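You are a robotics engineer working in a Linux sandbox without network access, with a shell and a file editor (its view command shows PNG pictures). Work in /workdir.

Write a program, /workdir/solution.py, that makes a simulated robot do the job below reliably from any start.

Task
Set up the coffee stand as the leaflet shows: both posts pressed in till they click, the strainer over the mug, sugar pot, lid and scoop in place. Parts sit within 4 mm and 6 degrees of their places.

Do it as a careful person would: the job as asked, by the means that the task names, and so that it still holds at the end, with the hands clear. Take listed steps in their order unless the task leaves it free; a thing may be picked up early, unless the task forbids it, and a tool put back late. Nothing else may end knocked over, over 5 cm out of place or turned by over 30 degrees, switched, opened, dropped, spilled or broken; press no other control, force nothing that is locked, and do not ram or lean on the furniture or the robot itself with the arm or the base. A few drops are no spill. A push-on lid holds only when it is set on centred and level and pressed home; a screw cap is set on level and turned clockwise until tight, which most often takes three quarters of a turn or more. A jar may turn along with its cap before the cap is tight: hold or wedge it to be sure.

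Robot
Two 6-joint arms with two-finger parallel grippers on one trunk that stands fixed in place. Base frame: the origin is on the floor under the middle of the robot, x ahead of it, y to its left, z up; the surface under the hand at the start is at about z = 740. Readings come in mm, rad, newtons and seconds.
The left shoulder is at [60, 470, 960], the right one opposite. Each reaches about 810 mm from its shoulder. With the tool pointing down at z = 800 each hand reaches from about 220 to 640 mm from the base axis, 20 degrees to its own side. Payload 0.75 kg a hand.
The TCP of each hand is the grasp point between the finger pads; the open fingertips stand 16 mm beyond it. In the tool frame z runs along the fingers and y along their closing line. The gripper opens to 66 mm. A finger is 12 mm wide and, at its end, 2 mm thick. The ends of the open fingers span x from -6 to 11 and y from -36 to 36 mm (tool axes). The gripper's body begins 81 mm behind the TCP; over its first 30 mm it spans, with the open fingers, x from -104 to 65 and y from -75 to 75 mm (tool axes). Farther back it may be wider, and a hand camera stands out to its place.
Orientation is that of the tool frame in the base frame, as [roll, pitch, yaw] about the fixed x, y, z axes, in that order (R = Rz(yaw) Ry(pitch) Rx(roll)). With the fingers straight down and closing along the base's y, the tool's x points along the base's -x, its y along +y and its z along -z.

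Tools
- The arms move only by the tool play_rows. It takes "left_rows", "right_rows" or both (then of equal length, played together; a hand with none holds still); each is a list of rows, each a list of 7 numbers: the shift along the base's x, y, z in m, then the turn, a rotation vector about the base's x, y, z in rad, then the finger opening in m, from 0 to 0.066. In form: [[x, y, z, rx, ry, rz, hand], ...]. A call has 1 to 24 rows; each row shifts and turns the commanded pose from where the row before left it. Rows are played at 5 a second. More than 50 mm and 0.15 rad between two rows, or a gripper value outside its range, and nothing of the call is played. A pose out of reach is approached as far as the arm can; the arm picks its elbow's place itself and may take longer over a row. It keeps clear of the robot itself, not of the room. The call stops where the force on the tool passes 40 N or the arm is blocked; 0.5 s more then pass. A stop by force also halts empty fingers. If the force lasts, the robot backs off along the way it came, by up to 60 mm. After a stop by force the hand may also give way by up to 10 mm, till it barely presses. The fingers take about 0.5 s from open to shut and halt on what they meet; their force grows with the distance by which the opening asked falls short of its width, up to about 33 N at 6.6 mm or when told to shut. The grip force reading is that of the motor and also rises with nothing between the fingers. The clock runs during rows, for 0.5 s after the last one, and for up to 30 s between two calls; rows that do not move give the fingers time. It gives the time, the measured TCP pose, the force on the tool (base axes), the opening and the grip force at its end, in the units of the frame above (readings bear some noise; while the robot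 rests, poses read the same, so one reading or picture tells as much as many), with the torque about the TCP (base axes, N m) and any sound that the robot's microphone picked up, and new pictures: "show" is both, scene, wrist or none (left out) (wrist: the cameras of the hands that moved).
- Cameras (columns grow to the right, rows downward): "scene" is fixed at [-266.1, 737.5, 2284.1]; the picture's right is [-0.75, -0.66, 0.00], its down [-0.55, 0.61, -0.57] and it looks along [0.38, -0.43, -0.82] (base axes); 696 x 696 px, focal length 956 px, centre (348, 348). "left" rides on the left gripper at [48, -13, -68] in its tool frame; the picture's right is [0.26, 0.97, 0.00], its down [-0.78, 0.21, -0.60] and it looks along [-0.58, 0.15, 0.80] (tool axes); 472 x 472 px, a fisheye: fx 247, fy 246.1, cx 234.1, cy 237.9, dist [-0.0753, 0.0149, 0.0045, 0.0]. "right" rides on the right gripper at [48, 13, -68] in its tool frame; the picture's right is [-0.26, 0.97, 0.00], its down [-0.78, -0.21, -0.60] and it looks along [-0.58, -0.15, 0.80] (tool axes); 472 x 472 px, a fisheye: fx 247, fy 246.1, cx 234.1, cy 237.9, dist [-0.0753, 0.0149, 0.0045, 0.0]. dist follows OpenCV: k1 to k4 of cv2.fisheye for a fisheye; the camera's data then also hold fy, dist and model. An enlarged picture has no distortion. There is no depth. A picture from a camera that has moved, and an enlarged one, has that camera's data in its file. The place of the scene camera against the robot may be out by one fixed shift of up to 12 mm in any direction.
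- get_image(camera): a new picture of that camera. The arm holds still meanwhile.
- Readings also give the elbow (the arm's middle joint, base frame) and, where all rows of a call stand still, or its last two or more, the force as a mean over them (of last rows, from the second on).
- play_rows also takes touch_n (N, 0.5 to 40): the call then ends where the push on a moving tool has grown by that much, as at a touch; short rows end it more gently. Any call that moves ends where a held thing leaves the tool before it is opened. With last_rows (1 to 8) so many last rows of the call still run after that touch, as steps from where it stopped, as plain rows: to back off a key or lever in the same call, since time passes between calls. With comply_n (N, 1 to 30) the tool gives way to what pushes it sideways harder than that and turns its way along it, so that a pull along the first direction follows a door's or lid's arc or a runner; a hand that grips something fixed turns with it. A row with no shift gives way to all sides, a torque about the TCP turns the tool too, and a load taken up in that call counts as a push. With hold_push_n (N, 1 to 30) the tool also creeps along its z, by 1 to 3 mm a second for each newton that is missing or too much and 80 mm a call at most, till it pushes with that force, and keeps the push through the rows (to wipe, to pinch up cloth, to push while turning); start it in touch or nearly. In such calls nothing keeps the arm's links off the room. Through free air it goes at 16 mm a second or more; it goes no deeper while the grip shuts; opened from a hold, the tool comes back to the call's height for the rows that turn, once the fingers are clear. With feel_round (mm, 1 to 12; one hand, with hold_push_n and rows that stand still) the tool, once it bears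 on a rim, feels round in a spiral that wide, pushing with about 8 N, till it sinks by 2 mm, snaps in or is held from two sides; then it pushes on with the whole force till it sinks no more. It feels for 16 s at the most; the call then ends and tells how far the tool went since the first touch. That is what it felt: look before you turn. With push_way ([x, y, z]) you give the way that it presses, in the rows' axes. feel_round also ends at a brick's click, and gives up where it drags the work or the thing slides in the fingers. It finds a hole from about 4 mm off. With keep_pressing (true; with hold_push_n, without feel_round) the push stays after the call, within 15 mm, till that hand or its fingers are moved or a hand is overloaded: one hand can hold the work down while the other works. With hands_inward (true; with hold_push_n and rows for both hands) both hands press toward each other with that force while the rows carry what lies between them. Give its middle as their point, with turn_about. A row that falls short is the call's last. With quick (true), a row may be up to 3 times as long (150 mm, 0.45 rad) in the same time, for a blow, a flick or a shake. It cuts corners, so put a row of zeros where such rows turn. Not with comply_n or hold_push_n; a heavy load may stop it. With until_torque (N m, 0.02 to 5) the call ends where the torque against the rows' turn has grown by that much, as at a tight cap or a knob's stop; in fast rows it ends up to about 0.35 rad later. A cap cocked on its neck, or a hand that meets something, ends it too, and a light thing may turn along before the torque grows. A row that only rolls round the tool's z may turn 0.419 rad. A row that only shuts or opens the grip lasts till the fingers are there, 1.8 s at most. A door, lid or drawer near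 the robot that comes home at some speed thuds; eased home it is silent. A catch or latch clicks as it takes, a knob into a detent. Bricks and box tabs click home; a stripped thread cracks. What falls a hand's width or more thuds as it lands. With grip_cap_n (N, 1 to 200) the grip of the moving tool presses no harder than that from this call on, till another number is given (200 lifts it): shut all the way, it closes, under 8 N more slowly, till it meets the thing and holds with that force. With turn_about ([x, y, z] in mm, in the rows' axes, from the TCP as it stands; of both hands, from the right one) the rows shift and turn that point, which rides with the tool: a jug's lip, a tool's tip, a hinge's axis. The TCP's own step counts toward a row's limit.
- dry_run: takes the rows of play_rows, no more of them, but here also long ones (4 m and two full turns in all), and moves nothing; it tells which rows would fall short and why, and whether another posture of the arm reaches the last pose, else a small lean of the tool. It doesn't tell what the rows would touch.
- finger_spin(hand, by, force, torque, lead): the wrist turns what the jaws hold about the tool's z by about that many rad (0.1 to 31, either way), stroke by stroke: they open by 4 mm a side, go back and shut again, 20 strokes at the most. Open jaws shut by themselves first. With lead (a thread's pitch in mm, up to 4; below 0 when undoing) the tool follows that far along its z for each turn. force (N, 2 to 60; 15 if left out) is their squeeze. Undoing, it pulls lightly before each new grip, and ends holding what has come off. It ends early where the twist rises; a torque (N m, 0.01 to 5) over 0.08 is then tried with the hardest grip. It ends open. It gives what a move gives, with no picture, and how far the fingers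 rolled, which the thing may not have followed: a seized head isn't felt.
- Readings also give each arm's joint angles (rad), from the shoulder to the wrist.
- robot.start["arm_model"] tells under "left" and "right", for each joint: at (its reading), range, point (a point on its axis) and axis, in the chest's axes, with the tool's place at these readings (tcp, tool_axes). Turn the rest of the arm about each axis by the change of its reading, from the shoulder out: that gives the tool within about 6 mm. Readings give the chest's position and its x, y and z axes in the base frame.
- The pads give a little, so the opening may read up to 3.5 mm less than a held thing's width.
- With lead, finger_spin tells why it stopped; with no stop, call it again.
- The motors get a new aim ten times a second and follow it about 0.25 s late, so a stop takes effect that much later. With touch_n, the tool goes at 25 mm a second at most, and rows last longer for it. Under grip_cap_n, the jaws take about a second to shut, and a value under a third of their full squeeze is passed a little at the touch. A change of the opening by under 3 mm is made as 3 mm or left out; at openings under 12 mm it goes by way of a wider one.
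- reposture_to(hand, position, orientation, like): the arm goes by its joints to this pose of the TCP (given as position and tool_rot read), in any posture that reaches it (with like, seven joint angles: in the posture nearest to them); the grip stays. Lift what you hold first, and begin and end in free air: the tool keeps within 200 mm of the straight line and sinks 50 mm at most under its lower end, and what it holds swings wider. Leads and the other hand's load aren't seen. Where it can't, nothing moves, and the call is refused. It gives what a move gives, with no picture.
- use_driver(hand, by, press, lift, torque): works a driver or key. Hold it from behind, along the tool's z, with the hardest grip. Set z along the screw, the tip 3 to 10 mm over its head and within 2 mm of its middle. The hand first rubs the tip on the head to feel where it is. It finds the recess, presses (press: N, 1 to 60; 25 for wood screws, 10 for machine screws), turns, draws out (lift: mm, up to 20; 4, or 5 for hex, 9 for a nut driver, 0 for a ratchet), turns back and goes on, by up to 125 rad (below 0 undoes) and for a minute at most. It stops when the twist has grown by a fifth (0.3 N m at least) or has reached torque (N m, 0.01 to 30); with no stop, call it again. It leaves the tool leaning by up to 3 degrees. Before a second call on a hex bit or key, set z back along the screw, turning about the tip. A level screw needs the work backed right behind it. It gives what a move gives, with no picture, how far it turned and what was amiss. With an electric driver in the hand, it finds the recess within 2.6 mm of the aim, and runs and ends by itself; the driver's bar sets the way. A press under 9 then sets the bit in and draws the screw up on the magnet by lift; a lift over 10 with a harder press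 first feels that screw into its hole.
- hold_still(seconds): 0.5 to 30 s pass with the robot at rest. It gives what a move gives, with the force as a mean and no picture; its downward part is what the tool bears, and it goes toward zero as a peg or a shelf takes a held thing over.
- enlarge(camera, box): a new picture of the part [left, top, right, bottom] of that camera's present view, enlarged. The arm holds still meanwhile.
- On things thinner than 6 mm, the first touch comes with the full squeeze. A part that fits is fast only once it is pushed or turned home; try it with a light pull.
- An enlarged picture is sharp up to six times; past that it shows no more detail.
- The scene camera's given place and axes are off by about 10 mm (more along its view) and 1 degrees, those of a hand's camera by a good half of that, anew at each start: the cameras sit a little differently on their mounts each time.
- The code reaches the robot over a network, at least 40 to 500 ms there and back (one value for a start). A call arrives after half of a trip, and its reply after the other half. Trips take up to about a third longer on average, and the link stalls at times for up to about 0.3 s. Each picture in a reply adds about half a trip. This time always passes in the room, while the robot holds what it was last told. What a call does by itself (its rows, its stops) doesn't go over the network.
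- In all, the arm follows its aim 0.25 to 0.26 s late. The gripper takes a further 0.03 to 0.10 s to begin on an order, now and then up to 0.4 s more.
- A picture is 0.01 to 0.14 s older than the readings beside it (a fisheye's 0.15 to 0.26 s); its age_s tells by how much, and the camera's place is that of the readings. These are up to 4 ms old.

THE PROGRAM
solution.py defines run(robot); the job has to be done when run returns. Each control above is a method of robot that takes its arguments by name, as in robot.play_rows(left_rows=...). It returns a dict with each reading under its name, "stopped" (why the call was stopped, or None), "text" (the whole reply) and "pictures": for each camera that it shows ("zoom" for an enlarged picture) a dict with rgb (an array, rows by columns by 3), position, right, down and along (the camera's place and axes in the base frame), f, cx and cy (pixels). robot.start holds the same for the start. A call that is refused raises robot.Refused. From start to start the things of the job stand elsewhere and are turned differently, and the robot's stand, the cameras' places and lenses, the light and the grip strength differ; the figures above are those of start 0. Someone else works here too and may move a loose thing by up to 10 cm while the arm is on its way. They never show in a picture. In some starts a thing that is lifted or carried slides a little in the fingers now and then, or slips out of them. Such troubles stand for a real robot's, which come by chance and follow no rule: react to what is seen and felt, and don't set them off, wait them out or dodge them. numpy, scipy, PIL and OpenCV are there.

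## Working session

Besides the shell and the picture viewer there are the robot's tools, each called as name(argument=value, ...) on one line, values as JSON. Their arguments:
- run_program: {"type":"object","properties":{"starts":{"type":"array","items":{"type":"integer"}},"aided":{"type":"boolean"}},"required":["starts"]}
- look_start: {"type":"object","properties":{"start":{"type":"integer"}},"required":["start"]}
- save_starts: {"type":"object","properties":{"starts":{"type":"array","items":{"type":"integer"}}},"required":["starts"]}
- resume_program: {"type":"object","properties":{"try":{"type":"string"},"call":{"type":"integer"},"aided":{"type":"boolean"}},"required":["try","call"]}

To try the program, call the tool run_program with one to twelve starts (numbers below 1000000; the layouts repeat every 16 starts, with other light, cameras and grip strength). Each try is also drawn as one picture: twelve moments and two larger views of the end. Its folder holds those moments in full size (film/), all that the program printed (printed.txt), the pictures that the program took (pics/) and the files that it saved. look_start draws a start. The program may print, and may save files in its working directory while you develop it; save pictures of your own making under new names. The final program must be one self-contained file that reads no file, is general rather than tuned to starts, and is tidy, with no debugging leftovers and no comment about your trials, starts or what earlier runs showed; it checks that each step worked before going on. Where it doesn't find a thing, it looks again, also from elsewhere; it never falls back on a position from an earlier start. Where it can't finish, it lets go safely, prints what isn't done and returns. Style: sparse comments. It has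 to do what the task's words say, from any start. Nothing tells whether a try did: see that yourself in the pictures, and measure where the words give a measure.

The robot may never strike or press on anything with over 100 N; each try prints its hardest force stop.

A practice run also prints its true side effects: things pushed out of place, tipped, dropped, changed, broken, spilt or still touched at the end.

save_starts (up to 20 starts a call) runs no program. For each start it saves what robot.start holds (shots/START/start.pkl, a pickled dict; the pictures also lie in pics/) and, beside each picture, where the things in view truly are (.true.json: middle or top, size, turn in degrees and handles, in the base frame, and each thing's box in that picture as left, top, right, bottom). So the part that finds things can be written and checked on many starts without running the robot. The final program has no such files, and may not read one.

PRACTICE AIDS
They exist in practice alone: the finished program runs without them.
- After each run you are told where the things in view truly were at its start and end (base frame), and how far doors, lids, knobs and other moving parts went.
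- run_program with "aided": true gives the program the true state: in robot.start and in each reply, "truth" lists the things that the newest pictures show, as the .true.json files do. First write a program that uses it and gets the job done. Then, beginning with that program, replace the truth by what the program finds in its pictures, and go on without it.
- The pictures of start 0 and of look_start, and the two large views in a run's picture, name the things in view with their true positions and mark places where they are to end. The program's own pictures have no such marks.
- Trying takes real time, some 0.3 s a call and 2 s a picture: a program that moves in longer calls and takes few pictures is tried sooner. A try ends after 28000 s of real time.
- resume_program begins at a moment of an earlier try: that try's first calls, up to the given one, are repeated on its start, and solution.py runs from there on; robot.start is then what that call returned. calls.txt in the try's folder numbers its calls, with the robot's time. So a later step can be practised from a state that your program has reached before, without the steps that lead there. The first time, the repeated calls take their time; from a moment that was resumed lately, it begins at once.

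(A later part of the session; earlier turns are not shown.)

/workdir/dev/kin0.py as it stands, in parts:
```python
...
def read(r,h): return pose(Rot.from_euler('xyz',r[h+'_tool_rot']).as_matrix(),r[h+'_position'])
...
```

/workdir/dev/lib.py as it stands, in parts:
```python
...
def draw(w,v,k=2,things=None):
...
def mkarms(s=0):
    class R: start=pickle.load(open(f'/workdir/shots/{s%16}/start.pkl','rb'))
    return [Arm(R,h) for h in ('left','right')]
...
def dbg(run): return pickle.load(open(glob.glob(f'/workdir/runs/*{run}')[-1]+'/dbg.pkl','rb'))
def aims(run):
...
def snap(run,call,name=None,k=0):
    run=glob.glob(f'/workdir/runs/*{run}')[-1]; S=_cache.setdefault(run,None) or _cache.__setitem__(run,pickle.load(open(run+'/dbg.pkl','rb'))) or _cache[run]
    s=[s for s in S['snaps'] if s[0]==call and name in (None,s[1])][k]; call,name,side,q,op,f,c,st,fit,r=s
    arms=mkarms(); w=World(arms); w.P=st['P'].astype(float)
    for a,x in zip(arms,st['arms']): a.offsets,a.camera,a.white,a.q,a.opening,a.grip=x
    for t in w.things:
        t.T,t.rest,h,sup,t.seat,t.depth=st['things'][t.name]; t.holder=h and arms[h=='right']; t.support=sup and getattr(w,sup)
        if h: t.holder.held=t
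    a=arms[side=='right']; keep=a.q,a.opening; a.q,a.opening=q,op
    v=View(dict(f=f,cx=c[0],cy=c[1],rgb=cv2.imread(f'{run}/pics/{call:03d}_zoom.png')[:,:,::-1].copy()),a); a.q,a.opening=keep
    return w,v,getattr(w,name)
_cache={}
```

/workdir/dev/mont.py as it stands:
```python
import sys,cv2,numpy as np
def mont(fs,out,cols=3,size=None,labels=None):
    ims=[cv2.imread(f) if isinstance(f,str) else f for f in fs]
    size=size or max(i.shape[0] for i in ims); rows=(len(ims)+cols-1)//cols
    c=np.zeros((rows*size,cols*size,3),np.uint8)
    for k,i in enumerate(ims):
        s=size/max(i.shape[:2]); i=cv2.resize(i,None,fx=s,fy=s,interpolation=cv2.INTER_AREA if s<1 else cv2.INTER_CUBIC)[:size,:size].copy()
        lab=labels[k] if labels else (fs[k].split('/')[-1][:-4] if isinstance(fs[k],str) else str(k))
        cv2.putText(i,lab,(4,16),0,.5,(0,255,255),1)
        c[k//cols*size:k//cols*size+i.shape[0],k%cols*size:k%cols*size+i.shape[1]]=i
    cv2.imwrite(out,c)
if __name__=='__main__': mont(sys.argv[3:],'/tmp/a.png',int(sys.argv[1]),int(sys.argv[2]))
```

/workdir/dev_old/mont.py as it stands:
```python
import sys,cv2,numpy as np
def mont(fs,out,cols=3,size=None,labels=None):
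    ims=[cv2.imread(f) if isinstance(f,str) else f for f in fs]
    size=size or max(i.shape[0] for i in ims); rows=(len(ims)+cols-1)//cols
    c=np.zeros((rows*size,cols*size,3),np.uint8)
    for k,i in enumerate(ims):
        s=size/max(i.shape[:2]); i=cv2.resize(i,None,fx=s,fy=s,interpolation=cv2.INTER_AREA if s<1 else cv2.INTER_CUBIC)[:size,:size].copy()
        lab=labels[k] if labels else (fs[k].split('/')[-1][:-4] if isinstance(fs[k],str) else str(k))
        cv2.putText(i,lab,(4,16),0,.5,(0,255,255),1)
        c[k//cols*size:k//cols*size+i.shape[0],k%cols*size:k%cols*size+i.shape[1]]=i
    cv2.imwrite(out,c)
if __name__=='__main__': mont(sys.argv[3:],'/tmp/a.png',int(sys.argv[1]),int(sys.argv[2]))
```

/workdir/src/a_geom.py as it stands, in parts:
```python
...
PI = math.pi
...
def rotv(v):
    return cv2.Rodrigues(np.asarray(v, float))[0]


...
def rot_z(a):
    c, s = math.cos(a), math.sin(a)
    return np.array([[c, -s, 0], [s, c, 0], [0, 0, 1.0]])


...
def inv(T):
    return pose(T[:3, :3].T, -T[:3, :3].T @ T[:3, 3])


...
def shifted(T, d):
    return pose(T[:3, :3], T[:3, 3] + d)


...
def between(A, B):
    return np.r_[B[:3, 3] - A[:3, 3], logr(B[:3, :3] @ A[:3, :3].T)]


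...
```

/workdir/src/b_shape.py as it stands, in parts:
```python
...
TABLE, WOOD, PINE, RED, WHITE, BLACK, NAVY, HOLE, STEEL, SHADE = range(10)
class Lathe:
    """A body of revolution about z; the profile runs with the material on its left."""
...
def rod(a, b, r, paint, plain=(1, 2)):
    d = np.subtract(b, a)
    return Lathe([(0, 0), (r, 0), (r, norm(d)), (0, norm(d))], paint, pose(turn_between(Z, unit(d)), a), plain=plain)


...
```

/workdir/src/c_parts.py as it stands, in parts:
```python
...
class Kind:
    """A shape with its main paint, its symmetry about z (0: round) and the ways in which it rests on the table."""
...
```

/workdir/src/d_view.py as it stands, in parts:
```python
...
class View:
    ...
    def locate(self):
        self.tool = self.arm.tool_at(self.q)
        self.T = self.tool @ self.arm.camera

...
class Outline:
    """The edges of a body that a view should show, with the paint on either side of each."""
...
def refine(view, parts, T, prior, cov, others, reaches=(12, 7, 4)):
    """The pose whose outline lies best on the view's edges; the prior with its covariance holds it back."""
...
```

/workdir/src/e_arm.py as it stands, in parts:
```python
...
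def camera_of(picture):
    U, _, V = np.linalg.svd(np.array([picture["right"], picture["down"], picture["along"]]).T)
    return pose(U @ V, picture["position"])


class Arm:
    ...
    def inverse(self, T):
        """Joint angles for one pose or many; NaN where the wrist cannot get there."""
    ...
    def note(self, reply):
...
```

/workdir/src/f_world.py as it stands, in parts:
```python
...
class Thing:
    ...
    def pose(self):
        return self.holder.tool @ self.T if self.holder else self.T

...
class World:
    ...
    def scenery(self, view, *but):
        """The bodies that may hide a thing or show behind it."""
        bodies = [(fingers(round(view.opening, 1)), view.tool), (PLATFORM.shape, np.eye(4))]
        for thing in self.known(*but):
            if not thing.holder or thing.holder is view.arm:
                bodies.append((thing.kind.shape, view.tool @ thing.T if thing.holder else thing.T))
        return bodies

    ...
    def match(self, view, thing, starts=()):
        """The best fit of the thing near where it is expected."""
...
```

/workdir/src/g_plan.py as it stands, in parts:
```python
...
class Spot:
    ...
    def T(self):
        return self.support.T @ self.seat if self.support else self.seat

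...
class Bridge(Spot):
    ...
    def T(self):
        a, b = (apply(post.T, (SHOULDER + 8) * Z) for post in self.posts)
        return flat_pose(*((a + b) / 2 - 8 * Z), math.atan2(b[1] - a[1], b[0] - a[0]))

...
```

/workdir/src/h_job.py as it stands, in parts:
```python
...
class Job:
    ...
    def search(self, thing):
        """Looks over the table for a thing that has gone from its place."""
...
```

```bash
cd /workdir && export OMP_NUM_THREADS=1 OPENBLAS_NUM_THREADS=1 && cat > /tmp/t.py <<'E'
exec(open('/workdir/dev/lib.py').read())
np.set_printoptions(precision=1)
D=[]
for run in ('011_start15','011_start14','011_start1','011_start9'):
  n=0; R=[]
  for o in aims(run):
    da=(o['aim']-o['aim0'])*1e3; dq=(o['q']-o['q0'])*1e3
    if np.abs(da).max()<0.01 and not o['stopped']:
        n+=1
        if n<5: print(run,o['i'],o['rows'],dq)
    elif np.abs(da[3:]).max()<0.3: R.append(dq)
  R=np.array(R); print(run,len(R),R.std(0)); print(np.corrcoef(R.T).round(2)[3:])
E
python3 /tmp/t.py; python3 - <<'E'
import pickle
S=pickle.load(open('/workdir/runs/011_start15/dbg.pkl','rb'))
print(S['replies'][50][1]); print(S['replies'][50][2]['text']); print(S['replies'][90][2]['text']); print(S['replies'][256][2]['text']);print(S['replies'][256][2].keys())
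E
```

```text
011_start15 39 5 [ 0.4  0.8  1.  -1.  -0.7  1.9]
011_start15 64 4 [ 0.1 -0.3 -0.5 -0.   2.4  0.6]
011_start15 77 5 [ 0.5 -2.9  4.8 -4.4 -1.7  5.1]
011_start15 94 4 [ 0.5  0.8 -1.1 -2.2  1.5  1.4]
011_start15 84 [2.2 6.4 7.7 2.9 3.6 4.1]
[[-0.2 -0.  -0.1  1.  -0.1 -0.6]
 [-0.1  0.2 -0.2 -0.1  1.  -0. ]
 [ 0.5  0.1  0.  -0.6 -0.   1. ]]
011_start14 35 5 [  0.8   6.9 -16.1 -11.8   4.4  16.3]
011_start14 58 4 [ 0.2  4.1  1.8  3.5  0.2 -5.9]
011_start14 82 5 [ 0.9  2.8 -6.5  0.3  3.8  7.2]
011_start14 120 5 [  0.7  -0.3   1.3  -0.3 -10.6   0.8]
011_start14 68 [1.7 6.6 6.8 5.5 3.5 5.5]
[[-0.1  0.1 -0.   1.  -0.  -0.9]
 [-0.3  0.1 -0.3 -0.   1.   0. ]
 [ 0.1 -0.1  0.1 -0.9  0.   1. ]]
011_start1 37 5 [-0.2 -2.9  5.  -2.9  0.1  3.7]
011_start1 60 4 [ 0.3 -0.9  5.6 -0.9 -7.4  0.4]
011_start1 77 5 [-1.  -0.4  1.2  2.8 -2.  -1. ]
011_start1 95 4 [ 0.1 -0.7  0.4 -0.1  0.3  0.2]
011_start1 79 [2.6 5.6 7.8 2.8 3.9 3.6]
[[-0.1 -0.1  0.1  1.  -0.1 -0.7]
 [-0.1  0.3 -0.3 -0.1  1.   0.2]
 [ 0.3  0.1 -0.2 -0.7  0.2  1. ]]
011_start9 41 5 [ 0.7  1.9 -1.1  0.7  1.7  3.7]
011_start9 66 4 [-0.2 -0.4 -2.   0.5  2.3 -0.9]
011_start9 79 5 [-0.7  0.7 -0.5  1.8 -2.4 -3.8]
011_start9 202 5 [ -0.8   0.2   2.1  -4.  -11.7  -2.6]
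011_start9 111 [1.9 6.7 5.8 2.8 3.  3.8]
[[-0.2  0.  -0.   1.   0.1 -0.8]
 [ 0.   0.1 -0.4  0.1  1.  -0.1]
 [ 0.4 -0.   0.1 -0.8 -0.1  1. ]]
{'right_rows': [[np.float64(-0.001698945484522369), np.float64(-0.00585849578598615), np.float64(-0.007722442090951063), np.float64(-0.015574667702819355), np.float64(0.016953333576750655), np.float64(-0.0050109297982277165), 0.0], [0, 0, 0, 0, 0, 0, 0.0], [0, 0, 0, 0, 0, 0, 0.0], [0, 0, 0, 0, 0, 0, 0.0]]}
clock: 111.8
left_position: [312.0, 493.7, 1147.0]
left_tool_rot: [3.14, 0.007, -3.042]
left_contact_force: [1.1, 0.3, -0.4]
left_mean force: [0.12, 0.13, 0.11]
left_wrist_torque: [0.0, -0.02, -0.01]
left_opening: 66.1
left_gripper_force: 0.0
left_joint angles: [-0.093, -0.316, 0.0, 1.606, -0.002, 1.845, 0.005]
left_elbow: [23.9, 466.8, 1264.0]
right_position: [444.4, 39.3, 806.4]
right_tool_rot: [-3.101, -0.7, 1.789]
right_contact_force: [-4.2, -2.4, 0.1]
right_mean force: [-1.56, -1.13, 0.89]
right_wrist_torque: [0.11, -0.04, -0.11]
right_opening: 53.6
right_gripper_force: 33.0
right_joint angles: [0.742, 1.033, 0.0, 0.89, 0.752, 1.007, 1.733]
right_elbow: [272.0, -275.0, 1062.1]
right joints allow a turn about the tool's z of: [1.222, -4.712]
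chest position: [0.1, 0.1, 959.9]
chest axes: [[1.0, 0.0, 0.0], [0.0, 1.0, 0.0], [0.0, 0.0, 1.0]]
clock: 181.3
left_position: [311.5, 493.7, 1147.5]
left_tool_rot: [3.14, 0.011, -3.042]
left_contact_force: [0.6, -0.4, -1.2]
left_mean force: [0.14, 0.05, -0.01]
left_wrist_torque: [-0.03, 0.01, -0.04]
left_opening: 66.1
left_gripper_force: 0.0
left_joint angles: [-0.093, -0.318, 0.0, 1.606, -0.002, 1.845, 0.005]
left_elbow: [23.1, 467.0, 1264.0]
right_position: [327.7, 28.7, 792.9]
right_tool_rot: [3.124, -0.164, 0.215]
right_contact_force: [1.1, 2.9, 1.8]
right_mean force: [-3.96, -3.92, 6.49]
right_wrist_torque: [0.13, 0.09, -0.01]
right_opening: 46.7
right_gripper_force: 32.9
right_joint angles: [1.127, 0.887, 0.0, 1.072, -0.159, 1.101, -2.161]
right_elbow: [176.0, -226.0, 1102.9]
right joints allow a turn about the tool's z of: [5.236, -0.873]
the right tool went since the first touch: [-1.5, -0.6, -5.5]
chest position: [0.1, 0.1, 959.9]
chest axes: [[1.0, 0.0, 0.0], [0.0, 1.0, 0.0], [0.0, 0.0, 1.0]]
stopped in row 10 (right hand): it sank and bears again, or is held from two sides; the commanded pose is now the measured one
clock: 477.7
left_position: [502.0, 55.1, 867.1]
left_tool_rot: [-3.114, 0.351, 2.394]
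left_contact_force: [5.3, -5.7, 19.4]
left_mean force: [5.76, -5.91, 19.49]
left_wrist_torque: [0.03, -0.02, -0.02]
left_opening: 16.7
left_gripper_force: 32.7
left_joint angles: [0.744, 0.756, 0.0, 1.093, 0.037, 0.944, -0.024]
left_elbow: [242.9, 301.1, 1137.1]
right_position: [316.9, -496.1, 1141.6]
right_tool_rot: [-3.142, -0.012, 3.044]
right_contact_force: [-0.7, 0.8, -0.5]
right_mean force: [-0.13, -0.18, 0.29]
right_wrist_torque: [0.01, 0.0, 0.01]
right_opening: 46.4
right_gripper_force: 0.1
right_joint angles: [-0.101, -0.291, 0.0, 1.604, 0.0, 1.843, -0.003]
right_elbow: [31.0, -467.1, 1264.1]
left joints allow a turn about the tool's z of: [2.967, -2.967]
chest position: [-0.1, 0.0, 959.9]
chest axes: [[1.0, 0.0, 0.0003], [0.0, 1.0, 0.0001], [-0.0003, -0.0001, 1.0]]
heard: snap
dict_keys(['stopped', 'text', 'clock', 'left_position', 'left_tool_rot', 'left_contact_force', 'left_mean force', 'left_wrist_torque', 'left_opening', 'left_gripper_force', 'left_joint angles', 'left_elbow', 'right_position', 'right_tool_rot', 'right_contact_force', 'right_mean force', 'right_wrist_torque', 'right_opening', 'right_gripper_force', 'right_joint angles', 'right_elbow', "left joints allow a turn about the tool's z of", 'chest position', 'chest axes', 'heard', 'truth'])
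```

```bash
cd /workdir && export OMP_NUM_THREADS=1 OPENBLAS_NUM_THREADS=1 && cat > /tmp/t.py <<'E'
exec(open('/workdir/dev/lib.py').read())
np.set_printoptions(precision=2)
S=dbg('011_start15'); a=mkarms()[1]; l=mkarms()[0]; lens=None
for i,(n,k,r,p) in enumerate(S['replies'][26:70],27):
    s=''
    if 'right_position' in r: a.note(r); l.note(r); s=f"{a.read[:3,3]} {a.q*1e3} L {l.q*1e3}"
    if n=='enlarge':
        C=camera_of(p['zoom']); lens=inv(a.read)@C if lens is None else lens; T=C@inv(lens); s+=f" cam {T[:3,3]} {a.inverse(T)*1e3}"
    print(i,n[:4],s)
E
python3 /tmp/t.py
```

```text
27 play [ 310.5 -459.1  906.8] [-506.55 -118.67 2462.99  814.15 1125.73  930.02] L [ -92.56 -313.85 1607.69   -1.68 1842.76    5.58]
28 enla  cam [ 310.5 -459.1  906.8] [-506.55 -118.67 2462.99  814.15 1125.73  930.02]
29 enla  cam [ 310.37 -459.08  906.71] [-506.75 -118.63 2463.41  814.12 1125.68  930.  ]
30 play [ 313.5 -457.9  827.1] [-503.84  167.84 2532.13 1016.57  899.73  590.53] L [ -92.59 -313.98 1607.12   -1.68 1843.47    5.55]
31 enla  cam [ 313.77 -457.76  827.13] [-503.14  167.97 2532.09 1018.32  899.33  589.6 ]
32 play [ 313.7 -459.8  826.9] [-509.57  165.89 2534.04 1018.81  894.92  587.19] L [ -92.59 -313.98 1607.12   -1.68 1843.47    5.55]
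33 play [ 311.1 -456.4  826.8] [-500.35  159.74 2544.15 1020.73  890.97  589.48] L [ -92.63 -314.21 1606.97   -1.68 1843.84    5.51]
34 play [ 314.  -459.3  827.1] [-506.46  161.84 2537.76 1025.07  889.33  580.62] L [ -92.63 -314.21 1606.97   -1.68 1843.84    5.51]
35 play [ 311.9 -458.1  826.6] [-507.14  161.96 2543.63 1025.89  890.34  580.05] L [ -92.63 -314.21 1606.97   -1.68 1843.84    5.51]
36 play [ 326.2 -430.6  792.8] [-375.2   306.28 2542.98 1257.67  784.4   419.56] L [ -92.65 -315.71 1607.94   -1.7  1842.37    6.48]
37 enla  cam [ 326.5  -430.59  792.59] [-374.66  307.38 2542.42 1259.51  783.81  418.5 ]
38 play [ 327.1 -422.3  783.9] [-341.23  344.52 2544.35 1322.17  767.06  377.92] L [ -92.69 -315.93 1607.79   -1.7  1842.75    6.45]
39 play [ 326.4 -422.1  783.5] [-340.86  345.36 2545.39 1321.22  766.33  379.85] L [ -92.69 -315.93 1607.79   -1.7  1842.75    6.45]
40 play [ 326.3 -422.5  807.2] [-340.08  238.86 2551.55 1222.65  791.97  519.45] L [ -92.37 -316.6  1608.37   -1.71 1842.83    6.77]
41 enla  cam [ 326.16 -422.31  807.  ] [-339.68  239.7  2551.84 1223.49  791.93  518.33]
42 play [446.9  37.3 844.2] [ 739.55  974.67  868.89  709.64 1068.19 1802.39] L [ -92.4  -316.82 1608.22   -1.71 1843.2     6.73]
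43 enla  cam [446.67  36.78 844.12] [ 739.37  971.26  875.78  710.43 1064.68 1799.08]
44 enla  cam [446.65  36.76 843.93] [ 739.38  971.62  875.66  710.36 1064.76 1799.19]
45 play [445.3  38.6 811.1] [ 740.4  1027.21  883.75  746.52 1019.63 1739.24] L [ -92.44 -317.14 1608.5    -1.71 1843.24    6.69]
46 play [449.6  42.4 817.2] [ 739.95 1028.    866.64  752.16 1012.53 1729.07] L [ -92.44 -317.05 1608.07   -1.71 1843.58    6.69]
47 play [443.6  38.1 808.6] [ 741.13 1025.75  896.08  752.69 1013.36 1730.98] L [ -92.44 -317.05 1608.07   -1.71 1843.58    6.69]
48 play [444.5  40.3 812.3] [ 742.85 1022.22  892.62  754.9  1008.75 1731.13] L [ -92.44 -317.05 1608.07   -1.71 1843.58    6.69]
49 enla  cam [444.61  39.9  812.33] [ 742.58 1020.87  894.67  753.75 1007.99 1730.31]
50 play [445.1  41.2 810. ] [ 743.22 1030.5   884.43  755.8  1007.56 1727.05] L [ -92.48 -317.37 1608.35   -1.71 1843.62    6.66]
51 play [444.4  39.3 806.4] [ 742.5  1033.65  887.4   750.52 1009.95 1735.19] L [ -92.48 -317.27 1607.92   -1.71 1843.96    6.66]
52 play [445.6  40.1 807.3] [ 742.98 1033.33  885.15  749.16 1005.05 1734.68] L [ -92.46 -318.55 1609.04   -1.72 1842.11    6.67]
53 play [442.7  39.4 807.2] [ 743.95 1027.66  897.59  754.69 1007.22 1728.52] L [ -92.46 -318.55 1609.04   -1.72 1842.11    6.67]
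54 play [444.9  39.4 808.6] [ 742.31 1026.83  894.58  752.93 1003.96 1728.1 ] L [ -92.46 -318.55 1609.04   -1.72 1842.11    6.67]
55 enla  cam [444.72  39.17 808.4 ] [ 742.21 1024.85  899.6   754.95 1000.7  1724.53]
56 play [444.4  39.6 808.1] [ 741.66 1028.89  894.08  759.   1005.92 1724.08] L [ -92.46 -318.55 1609.04   -1.72 1842.11    6.67]
57 play [446.1  42.1 810.7] [ 742.79 1032.47  879.83  758.88 1005.89 1730.29] L [ -92.5  -318.77 1608.89   -1.72 1842.48    6.63]
58 play [445.5  40.1 808.4] [ 742.1  1032.3   884.7   752.4  1008.14 1730.74] L [ -92.5  -318.77 1608.89   -1.72 1842.48    6.63]
59 play [444.3  40.6 808.7] [ 744.37 1030.61  886.2   750.16 1008.52 1736.89] L [ -92.5  -318.77 1608.89   -1.72 1842.48    6.63]
60 play [442.9  40.1 806.9] [ 744.49 1030.46  893.43  755.14 1007.06 1730.19] L [ -92.5  -318.77 1608.89   -1.72 1842.48    6.63]
61 play [443.7  40.4 799.8] [ 743.79 1048.65  881.5   757.41 1004.88 1730.96] L [ -92.5  -318.77 1608.89   -1.72 1842.48    6.63]
62 play [444.   40.5 799.3] [ 743.45 1042.86  897.98  768.58  987.96 1710.54] L [ -92.5  -318.77 1608.89   -1.72 1842.48    6.63]
63 enla  cam [443.82  40.34 799.34] [ 743.96 1040.33  902.51  768.08  984.63 1709.73]
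64 play [443.6  40.5 799.6] [ 743.59 1042.59  897.48  768.56  990.4  1711.11] L [ -92.5  -318.68 1608.47   -1.72 1842.82    6.63]
65 play [452.7   3.5 843.5] [ 683.04  891.79 1043.09  770.8  1031.94 1661.73] L [ -92.54 -319.   1608.74   -1.72 1842.86    6.59]
66 enla  cam [452.46   3.26 843.41] [ 683.29  890.39 1045.62  769.97 1030.77 1660.87]
67 play [ 347.3 -250.6  899.7] [ 651.84  261.98 1790.14    0.66 1291.5   -14.64] L [ -92.54 -319.   1608.74   -1.72 1842.86    6.59]
68 enla  cam [ 348.27 -251.95  899.58] [ 647.81  261.1  1791.69   -0.4  1289.34  -18.17]
69 enla  cam [ 348.26 -252.06  899.58] [ 647.61  261.02 1791.86   -0.49 1289.47  -18.27]
70 play [ 348.1 -251.8  818.5] [ 638.96  409.62 1877.71   19.25 1052.73   45.73] L [ -92.61 -319.45 1608.44   -1.72 1843.61    6.52]
```

```bash
cd /workdir && export OMP_NUM_THREADS=1 OPENBLAS_NUM_THREADS=1 && cat > /tmp/t.py <<'E'
exec(open('/workdir/dev/lib.py').read())
np.set_printoptions(precision=1)
S=dbg('011_start15'); a=mkarms()[1]
A={o['i']:o for o in aims('011_start15')}
for i,(n,k,r,p) in enumerate(S['replies'][41:66],42):
    if 'right_position' in r: a.note(r); j=np.delete(r['right_joint angles'],2)*1e3; print(i,'J',j,'pose-J',a.q*1e3-j,'aim-J',A[i]['aim']*1e3-j,r['right_tool_rot'],r['chest position'])
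E
python3 /tmp/t.py
```

```text
42 J [ 740.  976.  869.  712. 1066. 1799.] pose-J [-0.4 -1.3 -0.1 -2.4  2.2  3.4] aim-J [  2.7 -18.3  13.3  10.5  -6.   -7.3] [-3.101, -0.691, 1.784] [0.1, 0.1, 959.9]
45 J [ 740. 1030.  880.  747. 1021. 1738.] pose-J [ 0.4 -2.8  3.8 -0.5 -1.4  1.2] aim-J [  3.2 -23.5  23.1  14.8 -17.   -9.2] [-3.102, -0.7, 1.792] [0.1, 0.1, 959.9]
46 J [ 740. 1030.  866.  754. 1014. 1728.] pose-J [-0.1 -2.   0.6 -1.8 -1.5  1.1] aim-J [  4.7 -60.9   7.2   7.8 -10.    0.8] [-3.133, -0.714, 1.813] [0.1, 0.1, 959.9]
47 J [ 740. 1026.  897.  756. 1012. 1728.] pose-J [ 1.1 -0.3 -0.9 -3.3  1.4  3. ] aim-J [  5.9 -63.2  12.4   5.8  -8.    0.8] [-3.099, -0.701, 1.791] [0.1, 0.1, 959.9]
48 J [ 742. 1025.  890.  756. 1011. 1730.] pose-J [ 0.8 -2.8  2.6 -1.1 -2.2  1.1] aim-J [  4.3 -64.9  -1.7   5.8  -7.   -1.2] [-3.11, -0.707, 1.796] [0.1, 0.1, 959.9]
50 J [ 744. 1033.  883.  757. 1009. 1726.] pose-J [-0.8 -2.5  1.4 -1.2 -1.4  1. ] aim-J [  1.5 -17.4  -6.6   4.8  -5.    2.8] [-3.114, -0.708, 1.801] [0.1, 0.1, 959.9]
51 J [ 742. 1033.  890.  752. 1007. 1733.] pose-J [ 0.5  0.7 -2.6 -1.5  2.9  2.2] aim-J [ -1.5 -18.2  10.2   9.8  -3.   -4.2] [-3.101, -0.7, 1.789] [0.1, 0.1, 959.9]
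52 J [ 744. 1035.  885.  750. 1004. 1733.] pose-J [-1.  -1.7  0.1 -0.8  1.   1.7] aim-J [  2.2 -20.2  -7.6  11.8   0.   -4.2] [-3.11, -0.701, 1.793] [0.1, 0.1, 959.9]
53 J [ 744. 1028.  897.  756. 1007. 1728.] pose-J [-0.  -0.3  0.6 -1.3  0.2  0.5] aim-J [  3.4 -57.8   3.2   5.8  -3.    0.8] [-3.102, -0.702, 1.793] [0.1, 0.1, 959.9]
54 J [ 742. 1028.  892.  756. 1004. 1726.] pose-J [ 0.3 -1.2  2.6 -3.1 -0.   2.1] aim-J [ -0.9 -13.4 -14.8   5.8   0.    2.8] [-3.111, -0.703, 1.796] [0.1, 0.1, 959.9]
56 J [ 742. 1030.  894.  759. 1004. 1724.] pose-J [-0.3 -1.1  0.1 -0.   1.9  0.1] aim-J [  4.2 -15.4  -1.2   2.8   0.    4.8] [-3.107, -0.707, 1.795] [0.1, 0.1, 959.9]
57 J [ 742. 1033.  878.  759. 1007. 1728.] pose-J [ 0.8 -0.5  1.8 -0.1 -1.1  2.3] aim-J [  4.2 -16.6  -3.    2.8  -3.    0.8] [-3.114, -0.712, 1.796] [0.1, 0.1, 959.9]
58 J [ 742. 1033.  883.  752. 1009. 1731.] pose-J [ 0.1 -0.7  1.7  0.4 -0.9 -0.3] aim-J [ -1.  -59.7  12.8   9.8  -5.   -2.2] [-3.11, -0.704, 1.796] [0.1, 0.1, 959.9]
59 J [ 745. 1033.  885.  750. 1009. 1735.] pose-J [-0.6 -2.4  1.2  0.2 -0.5  1.9] aim-J [  2.5 -59.8  10.9  11.8  -5.   -6.2] [-3.106, -0.702, 1.792] [0.1, 0.1, 959.9]
60 J [ 745. 1033.  892.  757. 1007. 1728.] pose-J [-0.5 -2.5  1.4 -1.9  0.1  2.2] aim-J [ -2.6 -16.4   3.9   4.8  -3.    0.8] [-3.102, -0.703, 1.792] [0.1, 0.1, 959.9]
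61 J [ 744. 1051.  876.  756. 1007. 1733.] pose-J [-0.2 -2.3  5.5  1.4 -2.1 -2. ] aim-J [ -1.6 -15.5  -2.2   5.8  -3.   -4.2] [-3.095, -0.702, 1.784] [0.1, 0.1, 959.9]
62 J [ 744. 1044.  897.  770.  988. 1709.] pose-J [-0.6 -1.1  1.  -1.4 -0.   1.5] aim-J [  3.7 -58.1  17.4  10.6 -16.4  -8.4] [-3.11, -0.709, 1.794] [0.1, 0.0, 959.9]
64 J [ 744. 1044.  895.  770.  990. 1710.] pose-J [-0.4 -1.4  2.5 -1.4  0.4  1.1] aim-J [  3.7 -58.1  19.4  10.6 -18.4  -9.4] [-3.108, -0.709, 1.794] [0.1, 0.1, 959.9]
65 J [ 682.  894. 1040.  771. 1033. 1662.] pose-J [ 1.  -2.2  3.1 -0.2 -1.1 -0.3] aim-J [ -0.5 -56.    8.3   2.2   2.6  -1.3] [-3.114, -0.71, 1.801] [0.1, 0.1, 959.9]
```

```bash
cd /workdir && export OMP_NUM_THREADS=1 OPENBLAS_NUM_THREADS=1 && python3 - <<'E'
s=open('dev/lib.py').read()
s=s.replace("rgb=cv2.imread(f'{run}/pics/{call:03d}_zoom.png')","rgb=cv2.imread(sorted(glob.glob(f'{run}/pics/*_zoom.png'),key=lambda f:int(f.split('/')[-1].split('_')[0]))[sum(x[0]=='enlarge' for x in S['replies'][:call])-1])")
s=s.replace("    return w,v,getattr(w,name)","    t=getattr(w,name); t.fitT=fit\n    return w,v,t")
s+='''
def show(items,cols=3,size=600,fit=True):
    ims=[];labs=[]
    for it in items:
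        w,v,t=snap(*it)
        if fit: t.T=inv(v.tool)@t.fitT if t.holder else t.fitT
        ims.append(draw(w,v,2,[t])); labs.append(' '.join(map(str,it)))
    mont(ims,'/tmp/a.png',cols,size,labs)
'''
open('dev/lib.py','w').write(s)
E
cat > /tmp/t.py <<'E'
exec(open('/workdir/dev/lib.py').read())
show([('011_start15',79),('011_start15',87,'pot'),('011_start15',144),('011_start1',114),('011_start1',64,'mug'),('011_start1',262)])
E
python3 /tmp/t.py
```

```text
(no output)
```

View /tmp/a.png

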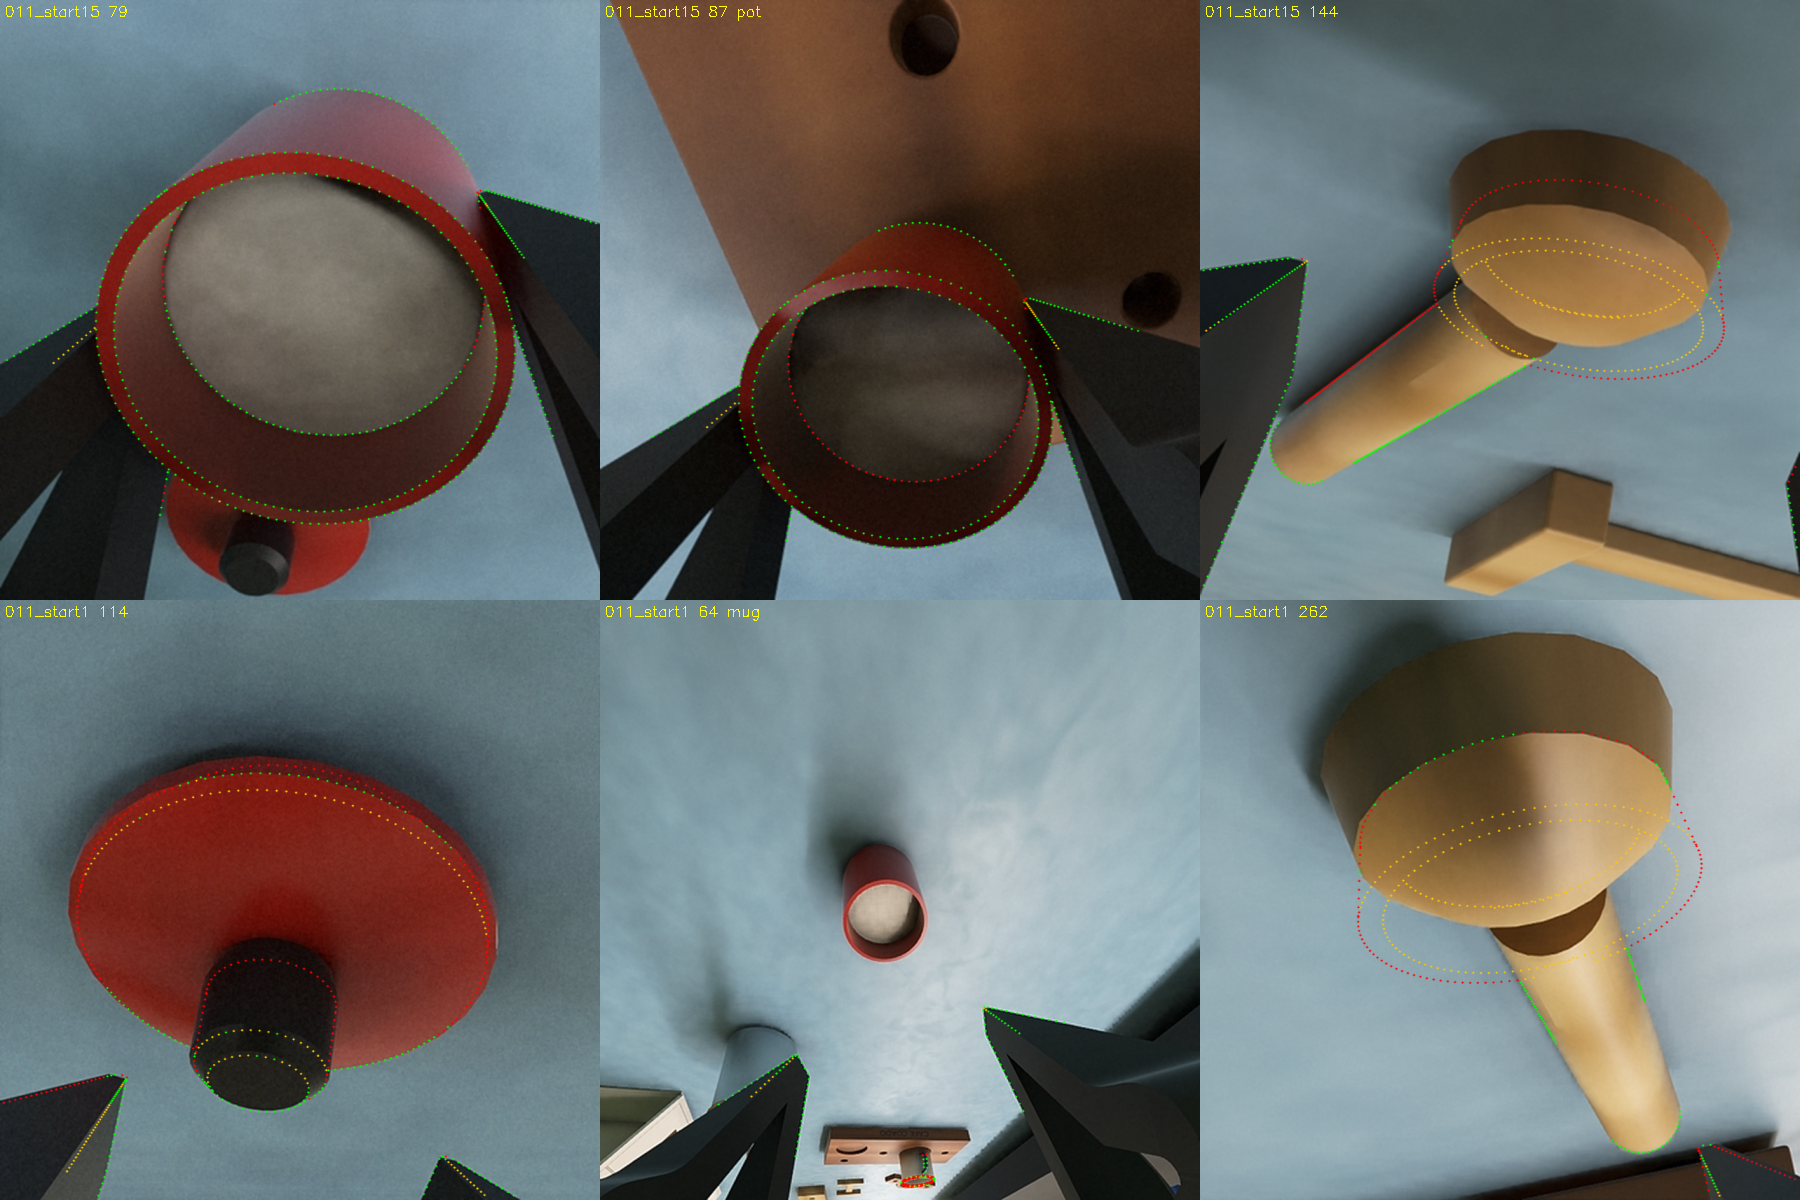

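```bash
cd /workdir && export OMP_NUM_THREADS=1 OPENBLAS_NUM_THREADS=1 && cat >> dev/lib.py <<'E'
def loose(w,v,t,T=None,shape=None,sig=(4,4,4,.1,.1,.1),n=6):
    v.locate(); T=t.fitT if T is None else T; S=np.diag(np.square(sig)); oth=w.scenery(v,t); rng=np.random.default_rng(0)
    return max((refine(v,shape or t.kind.shape,shifted(T,rng.normal(size=3)*1.5*(k>0)),T,S,oth,(20,12,7,4)) for k in range(n)),key=lambda f:f.quality)
E
cat > /tmp/t.py <<'E'
exec(open('/workdir/dev/lib.py').read())
ims=[];labs=[]
for it in [('011_start1',114),('011_start1',118),('011_start15',105),('011_start15',144),('011_start1',262),('011_start15',163)]:
    w,v,t=snap(*it); T=t.fitT
    if it[1] in (144,262): T=T@pose(rot_z(PI))
    f=loose(w,v,t,T); print(it,f.quality,between(t.T if not t.holder else t.pose,f.T)); t.T=inv(v.tool)@f.T if t.holder else f.T
    ims.append(draw(w,v,2,[t])); labs.append(str(it))
mont(ims,'/tmp/a.png',3,600,labs)
E
python3 /tmp/t.py
```

```text
('011_start1', 114) 0.4818308561735896 [ 1.58 -0.97 -0.2  -0.   -0.01 -0.  ]
('011_start1', 118) 0.3862842548324319 [-3.32  2.04  2.25 -0.   -0.01  0.15]
('011_start15', 105) 0.921304146068509 [ 0.24 -0.19 -0.34  0.   -0.    0.01]
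('011_start15', 144) 0.7176840913834749 [ 1.64  0.09  0.19  3.1  -0.46 -0.01]
('011_start1', 262) 0.9418329422565462 [-0.15 -3.78  0.4  -0.03 -3.14  0.01]
('011_start15', 163) 0.8306838865776688 [ 0.59  1.53  1.57 -0.02 -0.01  0.01]
```

View /tmp/a.png

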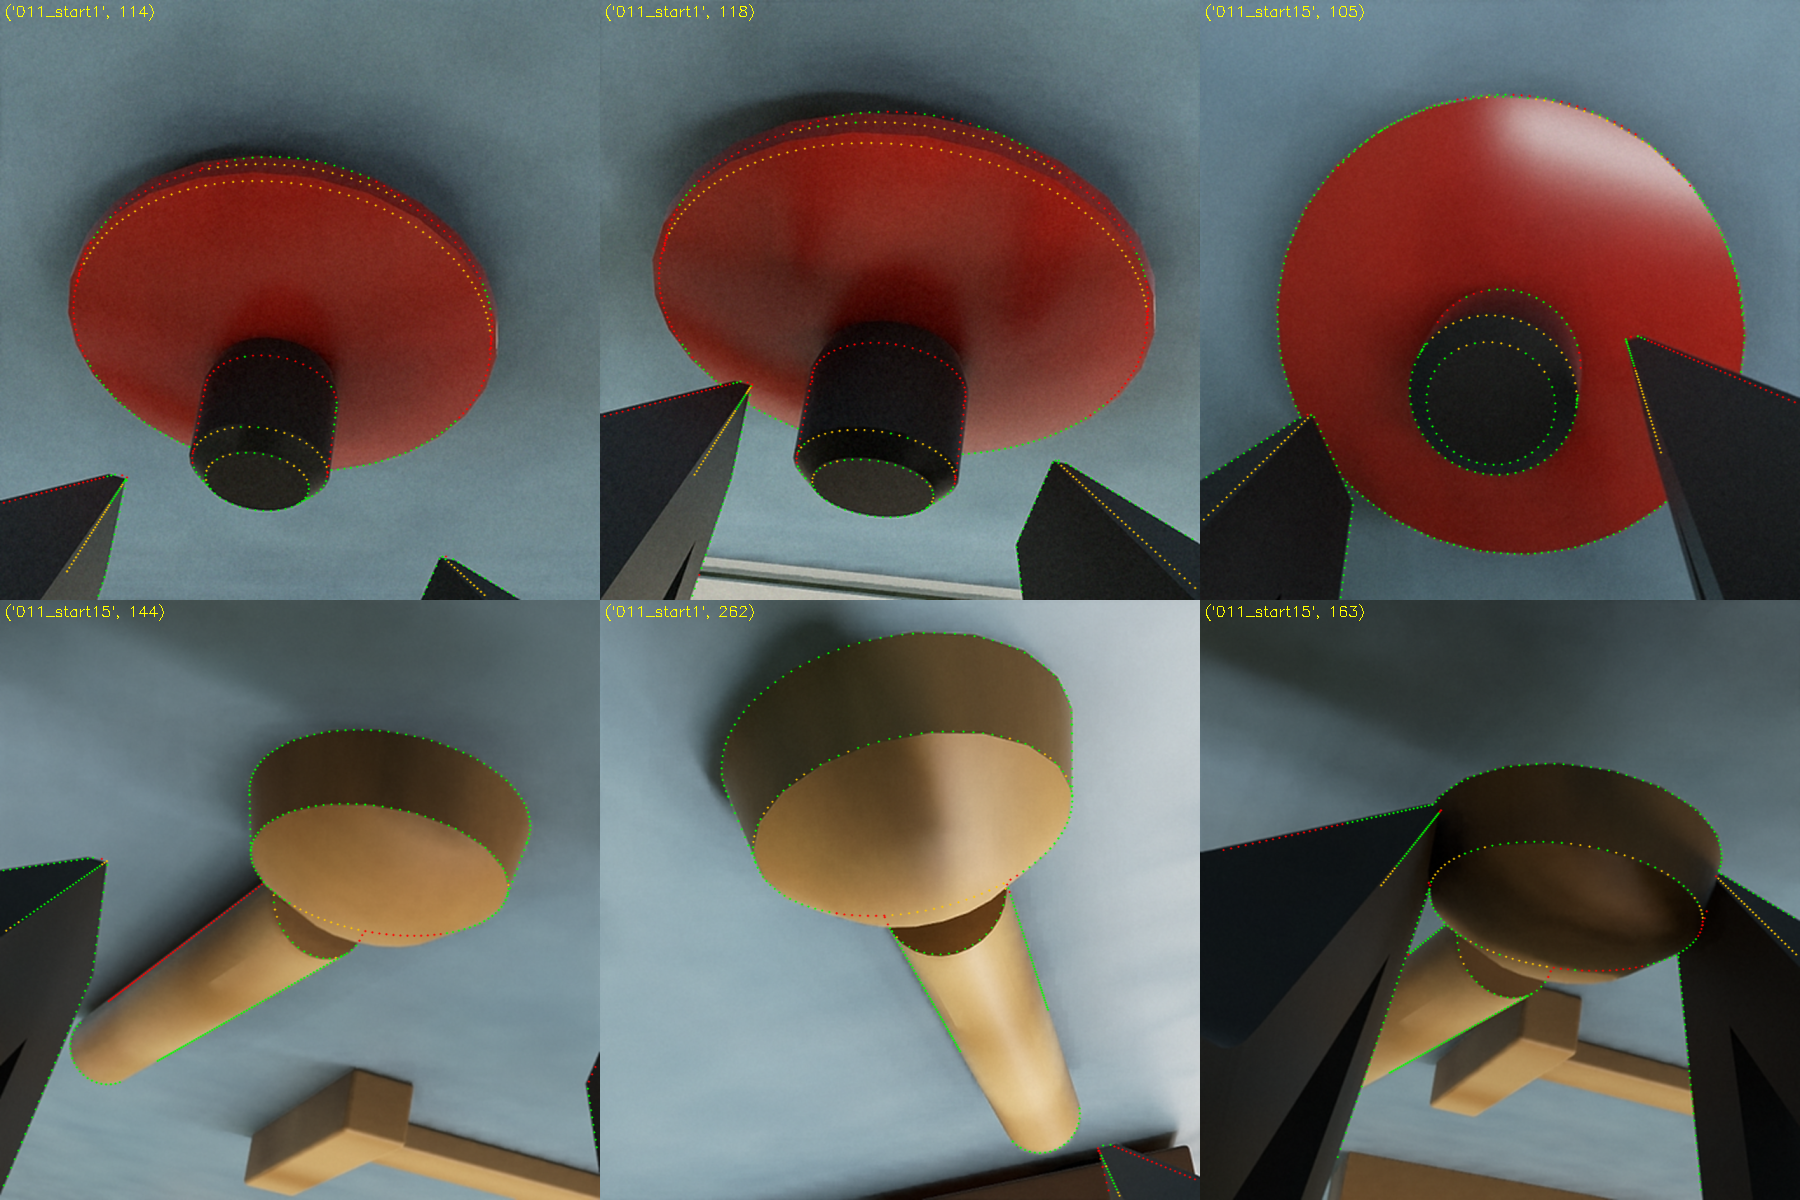

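```bash
cd /workdir && export OMP_NUM_THREADS=1 OPENBLAS_NUM_THREADS=1 && cat > dev/shapefit.py <<'E'
exec(open('/workdir/dev/lib.py').read())
def collect(name,runs,least=.3,cover=100,n=18):
    out=[]
    for r in runs:
        seen=set()
        for s in dbg(r)['snaps']:
            if s[1].startswith(name) and s[0] not in seen and s[0]>27: seen.add(s[0]); out.append((r,s[0],s[1]))
    np.random.default_rng(0).shuffle(out); V=[]
    for it in out:
        w,v,t=snap(*it); f=loose(w,v,t,n=2)
        if f.quality>least and f.cover>cover: V.append([v,w.scenery(v,t),f.T,it,t.fitT])
        if len(V)==n: break
    return V
def score(V,shape,update=False,sig=(3,3,3,.03,.03,.05)):
    tot=[]
    for x in V:
        v,oth,T,_,T0=x; f=refine(v,shape,T,T0,np.diag(np.square(sig)),oth,(12,5) if update else (5,))
        o=Outline(v,shape,f.T,oth); o.search(10); m,t=o.match(f.T,3.0); m2,t2=o.match(f.T,1.2); tot.append((t.sum()+t2.sum())/2/o.weight.sum())
        if update: x[2]=f.T
    return np.mean(tot)
def optimise(V,make,p,steps=(1.2,.6,.3,.15)):
    p=np.array(p,float)
    for st in steps:
        best=score(V,make(p),True); best=score(V,make(p))
        for i in range(len(p)):
            for d in (st,-st):
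                moved=False
                while True:
                    q=p.copy(); q[i]+=d; s=score(V,make(q))
                    if s<=best+2e-4: break
                    p,best,moved=q,s,True
                if moved: break
        print(st,round(best,3),p.round(2).tolist(),flush=True)
    return p
RUNS=['011_start1','011_start15','011_start14','011_start9']
which=sys.argv[1]
if which=='lid':
    make=lambda p:[Lathe([(0,0),(p[0],0),(p[0],p[1]),(25,p[1]),(25,p[2]),(p[3],p[4]),(p[3],p[5]),(p[6],26),(0,26)],[RED]*5+[BLACK]*3)]; p=[19,5,8,7.9,12.5,24,6]
if which=='pot':
    make=lambda p:[Lathe([(0,0),(p[0],0),(24.5,46),(p[1],46),(p[2],p[3]),(0,p[3])],[RED]*4+[WHITE])]; p=[24.5,22.4,22.4,28.5]
if which=='scoop':
    make=lambda p:[rod((0,0,0),(0,0,p[0]),6,PINE,()),Lathe([(0,-6),(p[1],p[2]),(p[3],p[4]),(15,6),(p[5],6),(p[6],p[7]),(0,-4)],PINE,pose(rotv(X*PI/2),(0,0,89)),plain=(1,))]; p=[76,7,-4.5,13.6,-1,12.9,11,.2]
if which=='post':
    make=lambda p:[Lathe([(0,0),(6,0),(6,p[0]),(11,p[0]),(11,p[1]),(p[2],p[3]),(p[4],p[5]),(p[6],p[7]),(p[8],p[9]),(p[10],p[9]),(p[10],p[11]),(p[12],158),(0,158)],WOOD)]; p=[14,21.8,7.9,25.9,10.2,32.7,8.3,39.7,8.8,144,4.9,155,3.3]
V=collect(which,RUNS,cover=30 if which=='post' else 100,least=.6 if which in('scoop','post') else .3,n=14); print(len(V))
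p=optimise(V,make,p)
ims=[]
for v,oth,T,it,_ in V[:6]:
    w,v,t=snap(*it); t.kind=Kind(make(p),RED,0); t.T=inv(v.tool)@T if t.holder else T; ims.append(draw(w,v,2,[t]))
mont(ims,f'/tmp/{which}.png',3,600)
E
(python3 dev/shapefit.py lid; python3 dev/shapefit.py post) > /tmp/o1 2>&1 & (python3 dev/shapefit.py pot; python3 dev/shapefit.py scoop) > /tmp/o2 2>&1; wait; cat /tmp/o1 /tmp/o2
```

```text
14
1.2 0.63 [17.8, 6.2, 8.0, 7.9, 14.9, 24.0, 6.0]
0.6 0.659 [17.8, 5.6, 8.0, 7.9, 14.3, 24.0, 6.0]
0.3 0.67 [18.1, 5.9, 8.0, 7.9, 14.6, 24.0, 6.0]
0.15 0.686 [17.8, 5.9, 7.85, 8.05, 14.9, 23.85, 6.0]
14
1.2 0.768 [14.0, 21.8, 10.3, 25.9, 9.0, 35.1, 8.3, 39.7, 8.8, 144.0, 4.9, 155.0, 3.3]
0.6 0.776 [13.4, 21.2, 10.3, 25.9, 9.0, 35.1, 8.3, 39.7, 8.8, 144.0, 4.9, 154.4, 3.3]
0.3 0.777 [13.4, 20.9, 10.3, 25.9, 9.0, 35.1, 8.3, 39.7, 8.8, 143.7, 4.9, 154.4, 3.3]
0.15 0.779 [13.4, 20.9, 10.3, 25.9, 9.0, 35.1, 8.3, 39.85, 8.8, 143.85, 4.9, 154.55, 3.3]
14
1.2 0.641 [24.5, 22.4, 22.4, 28.5]
0.6 0.648 [24.5, 22.4, 22.4, 29.1]
0.3 0.673 [23.9, 22.4, 22.4, 29.1]
0.15 0.683 [24.05, 22.4, 22.25, 29.1]
14
1.2 0.689 [76.0, 7.0, -5.7, 13.6, -1.0, 12.9, 11.0, 0.2]
0.6 0.691 [76.0, 7.0, -5.7, 13.6, -1.0, 12.9, 11.0, -0.4]
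0.3 0.691 [76.0, 7.3, -5.7, 13.6, -1.0, 12.9, 11.0, -0.1]
0.15 0.694 [76.0, 7.3, -5.7, 13.45, -1.0, 12.9, 11.0, -0.1]
```

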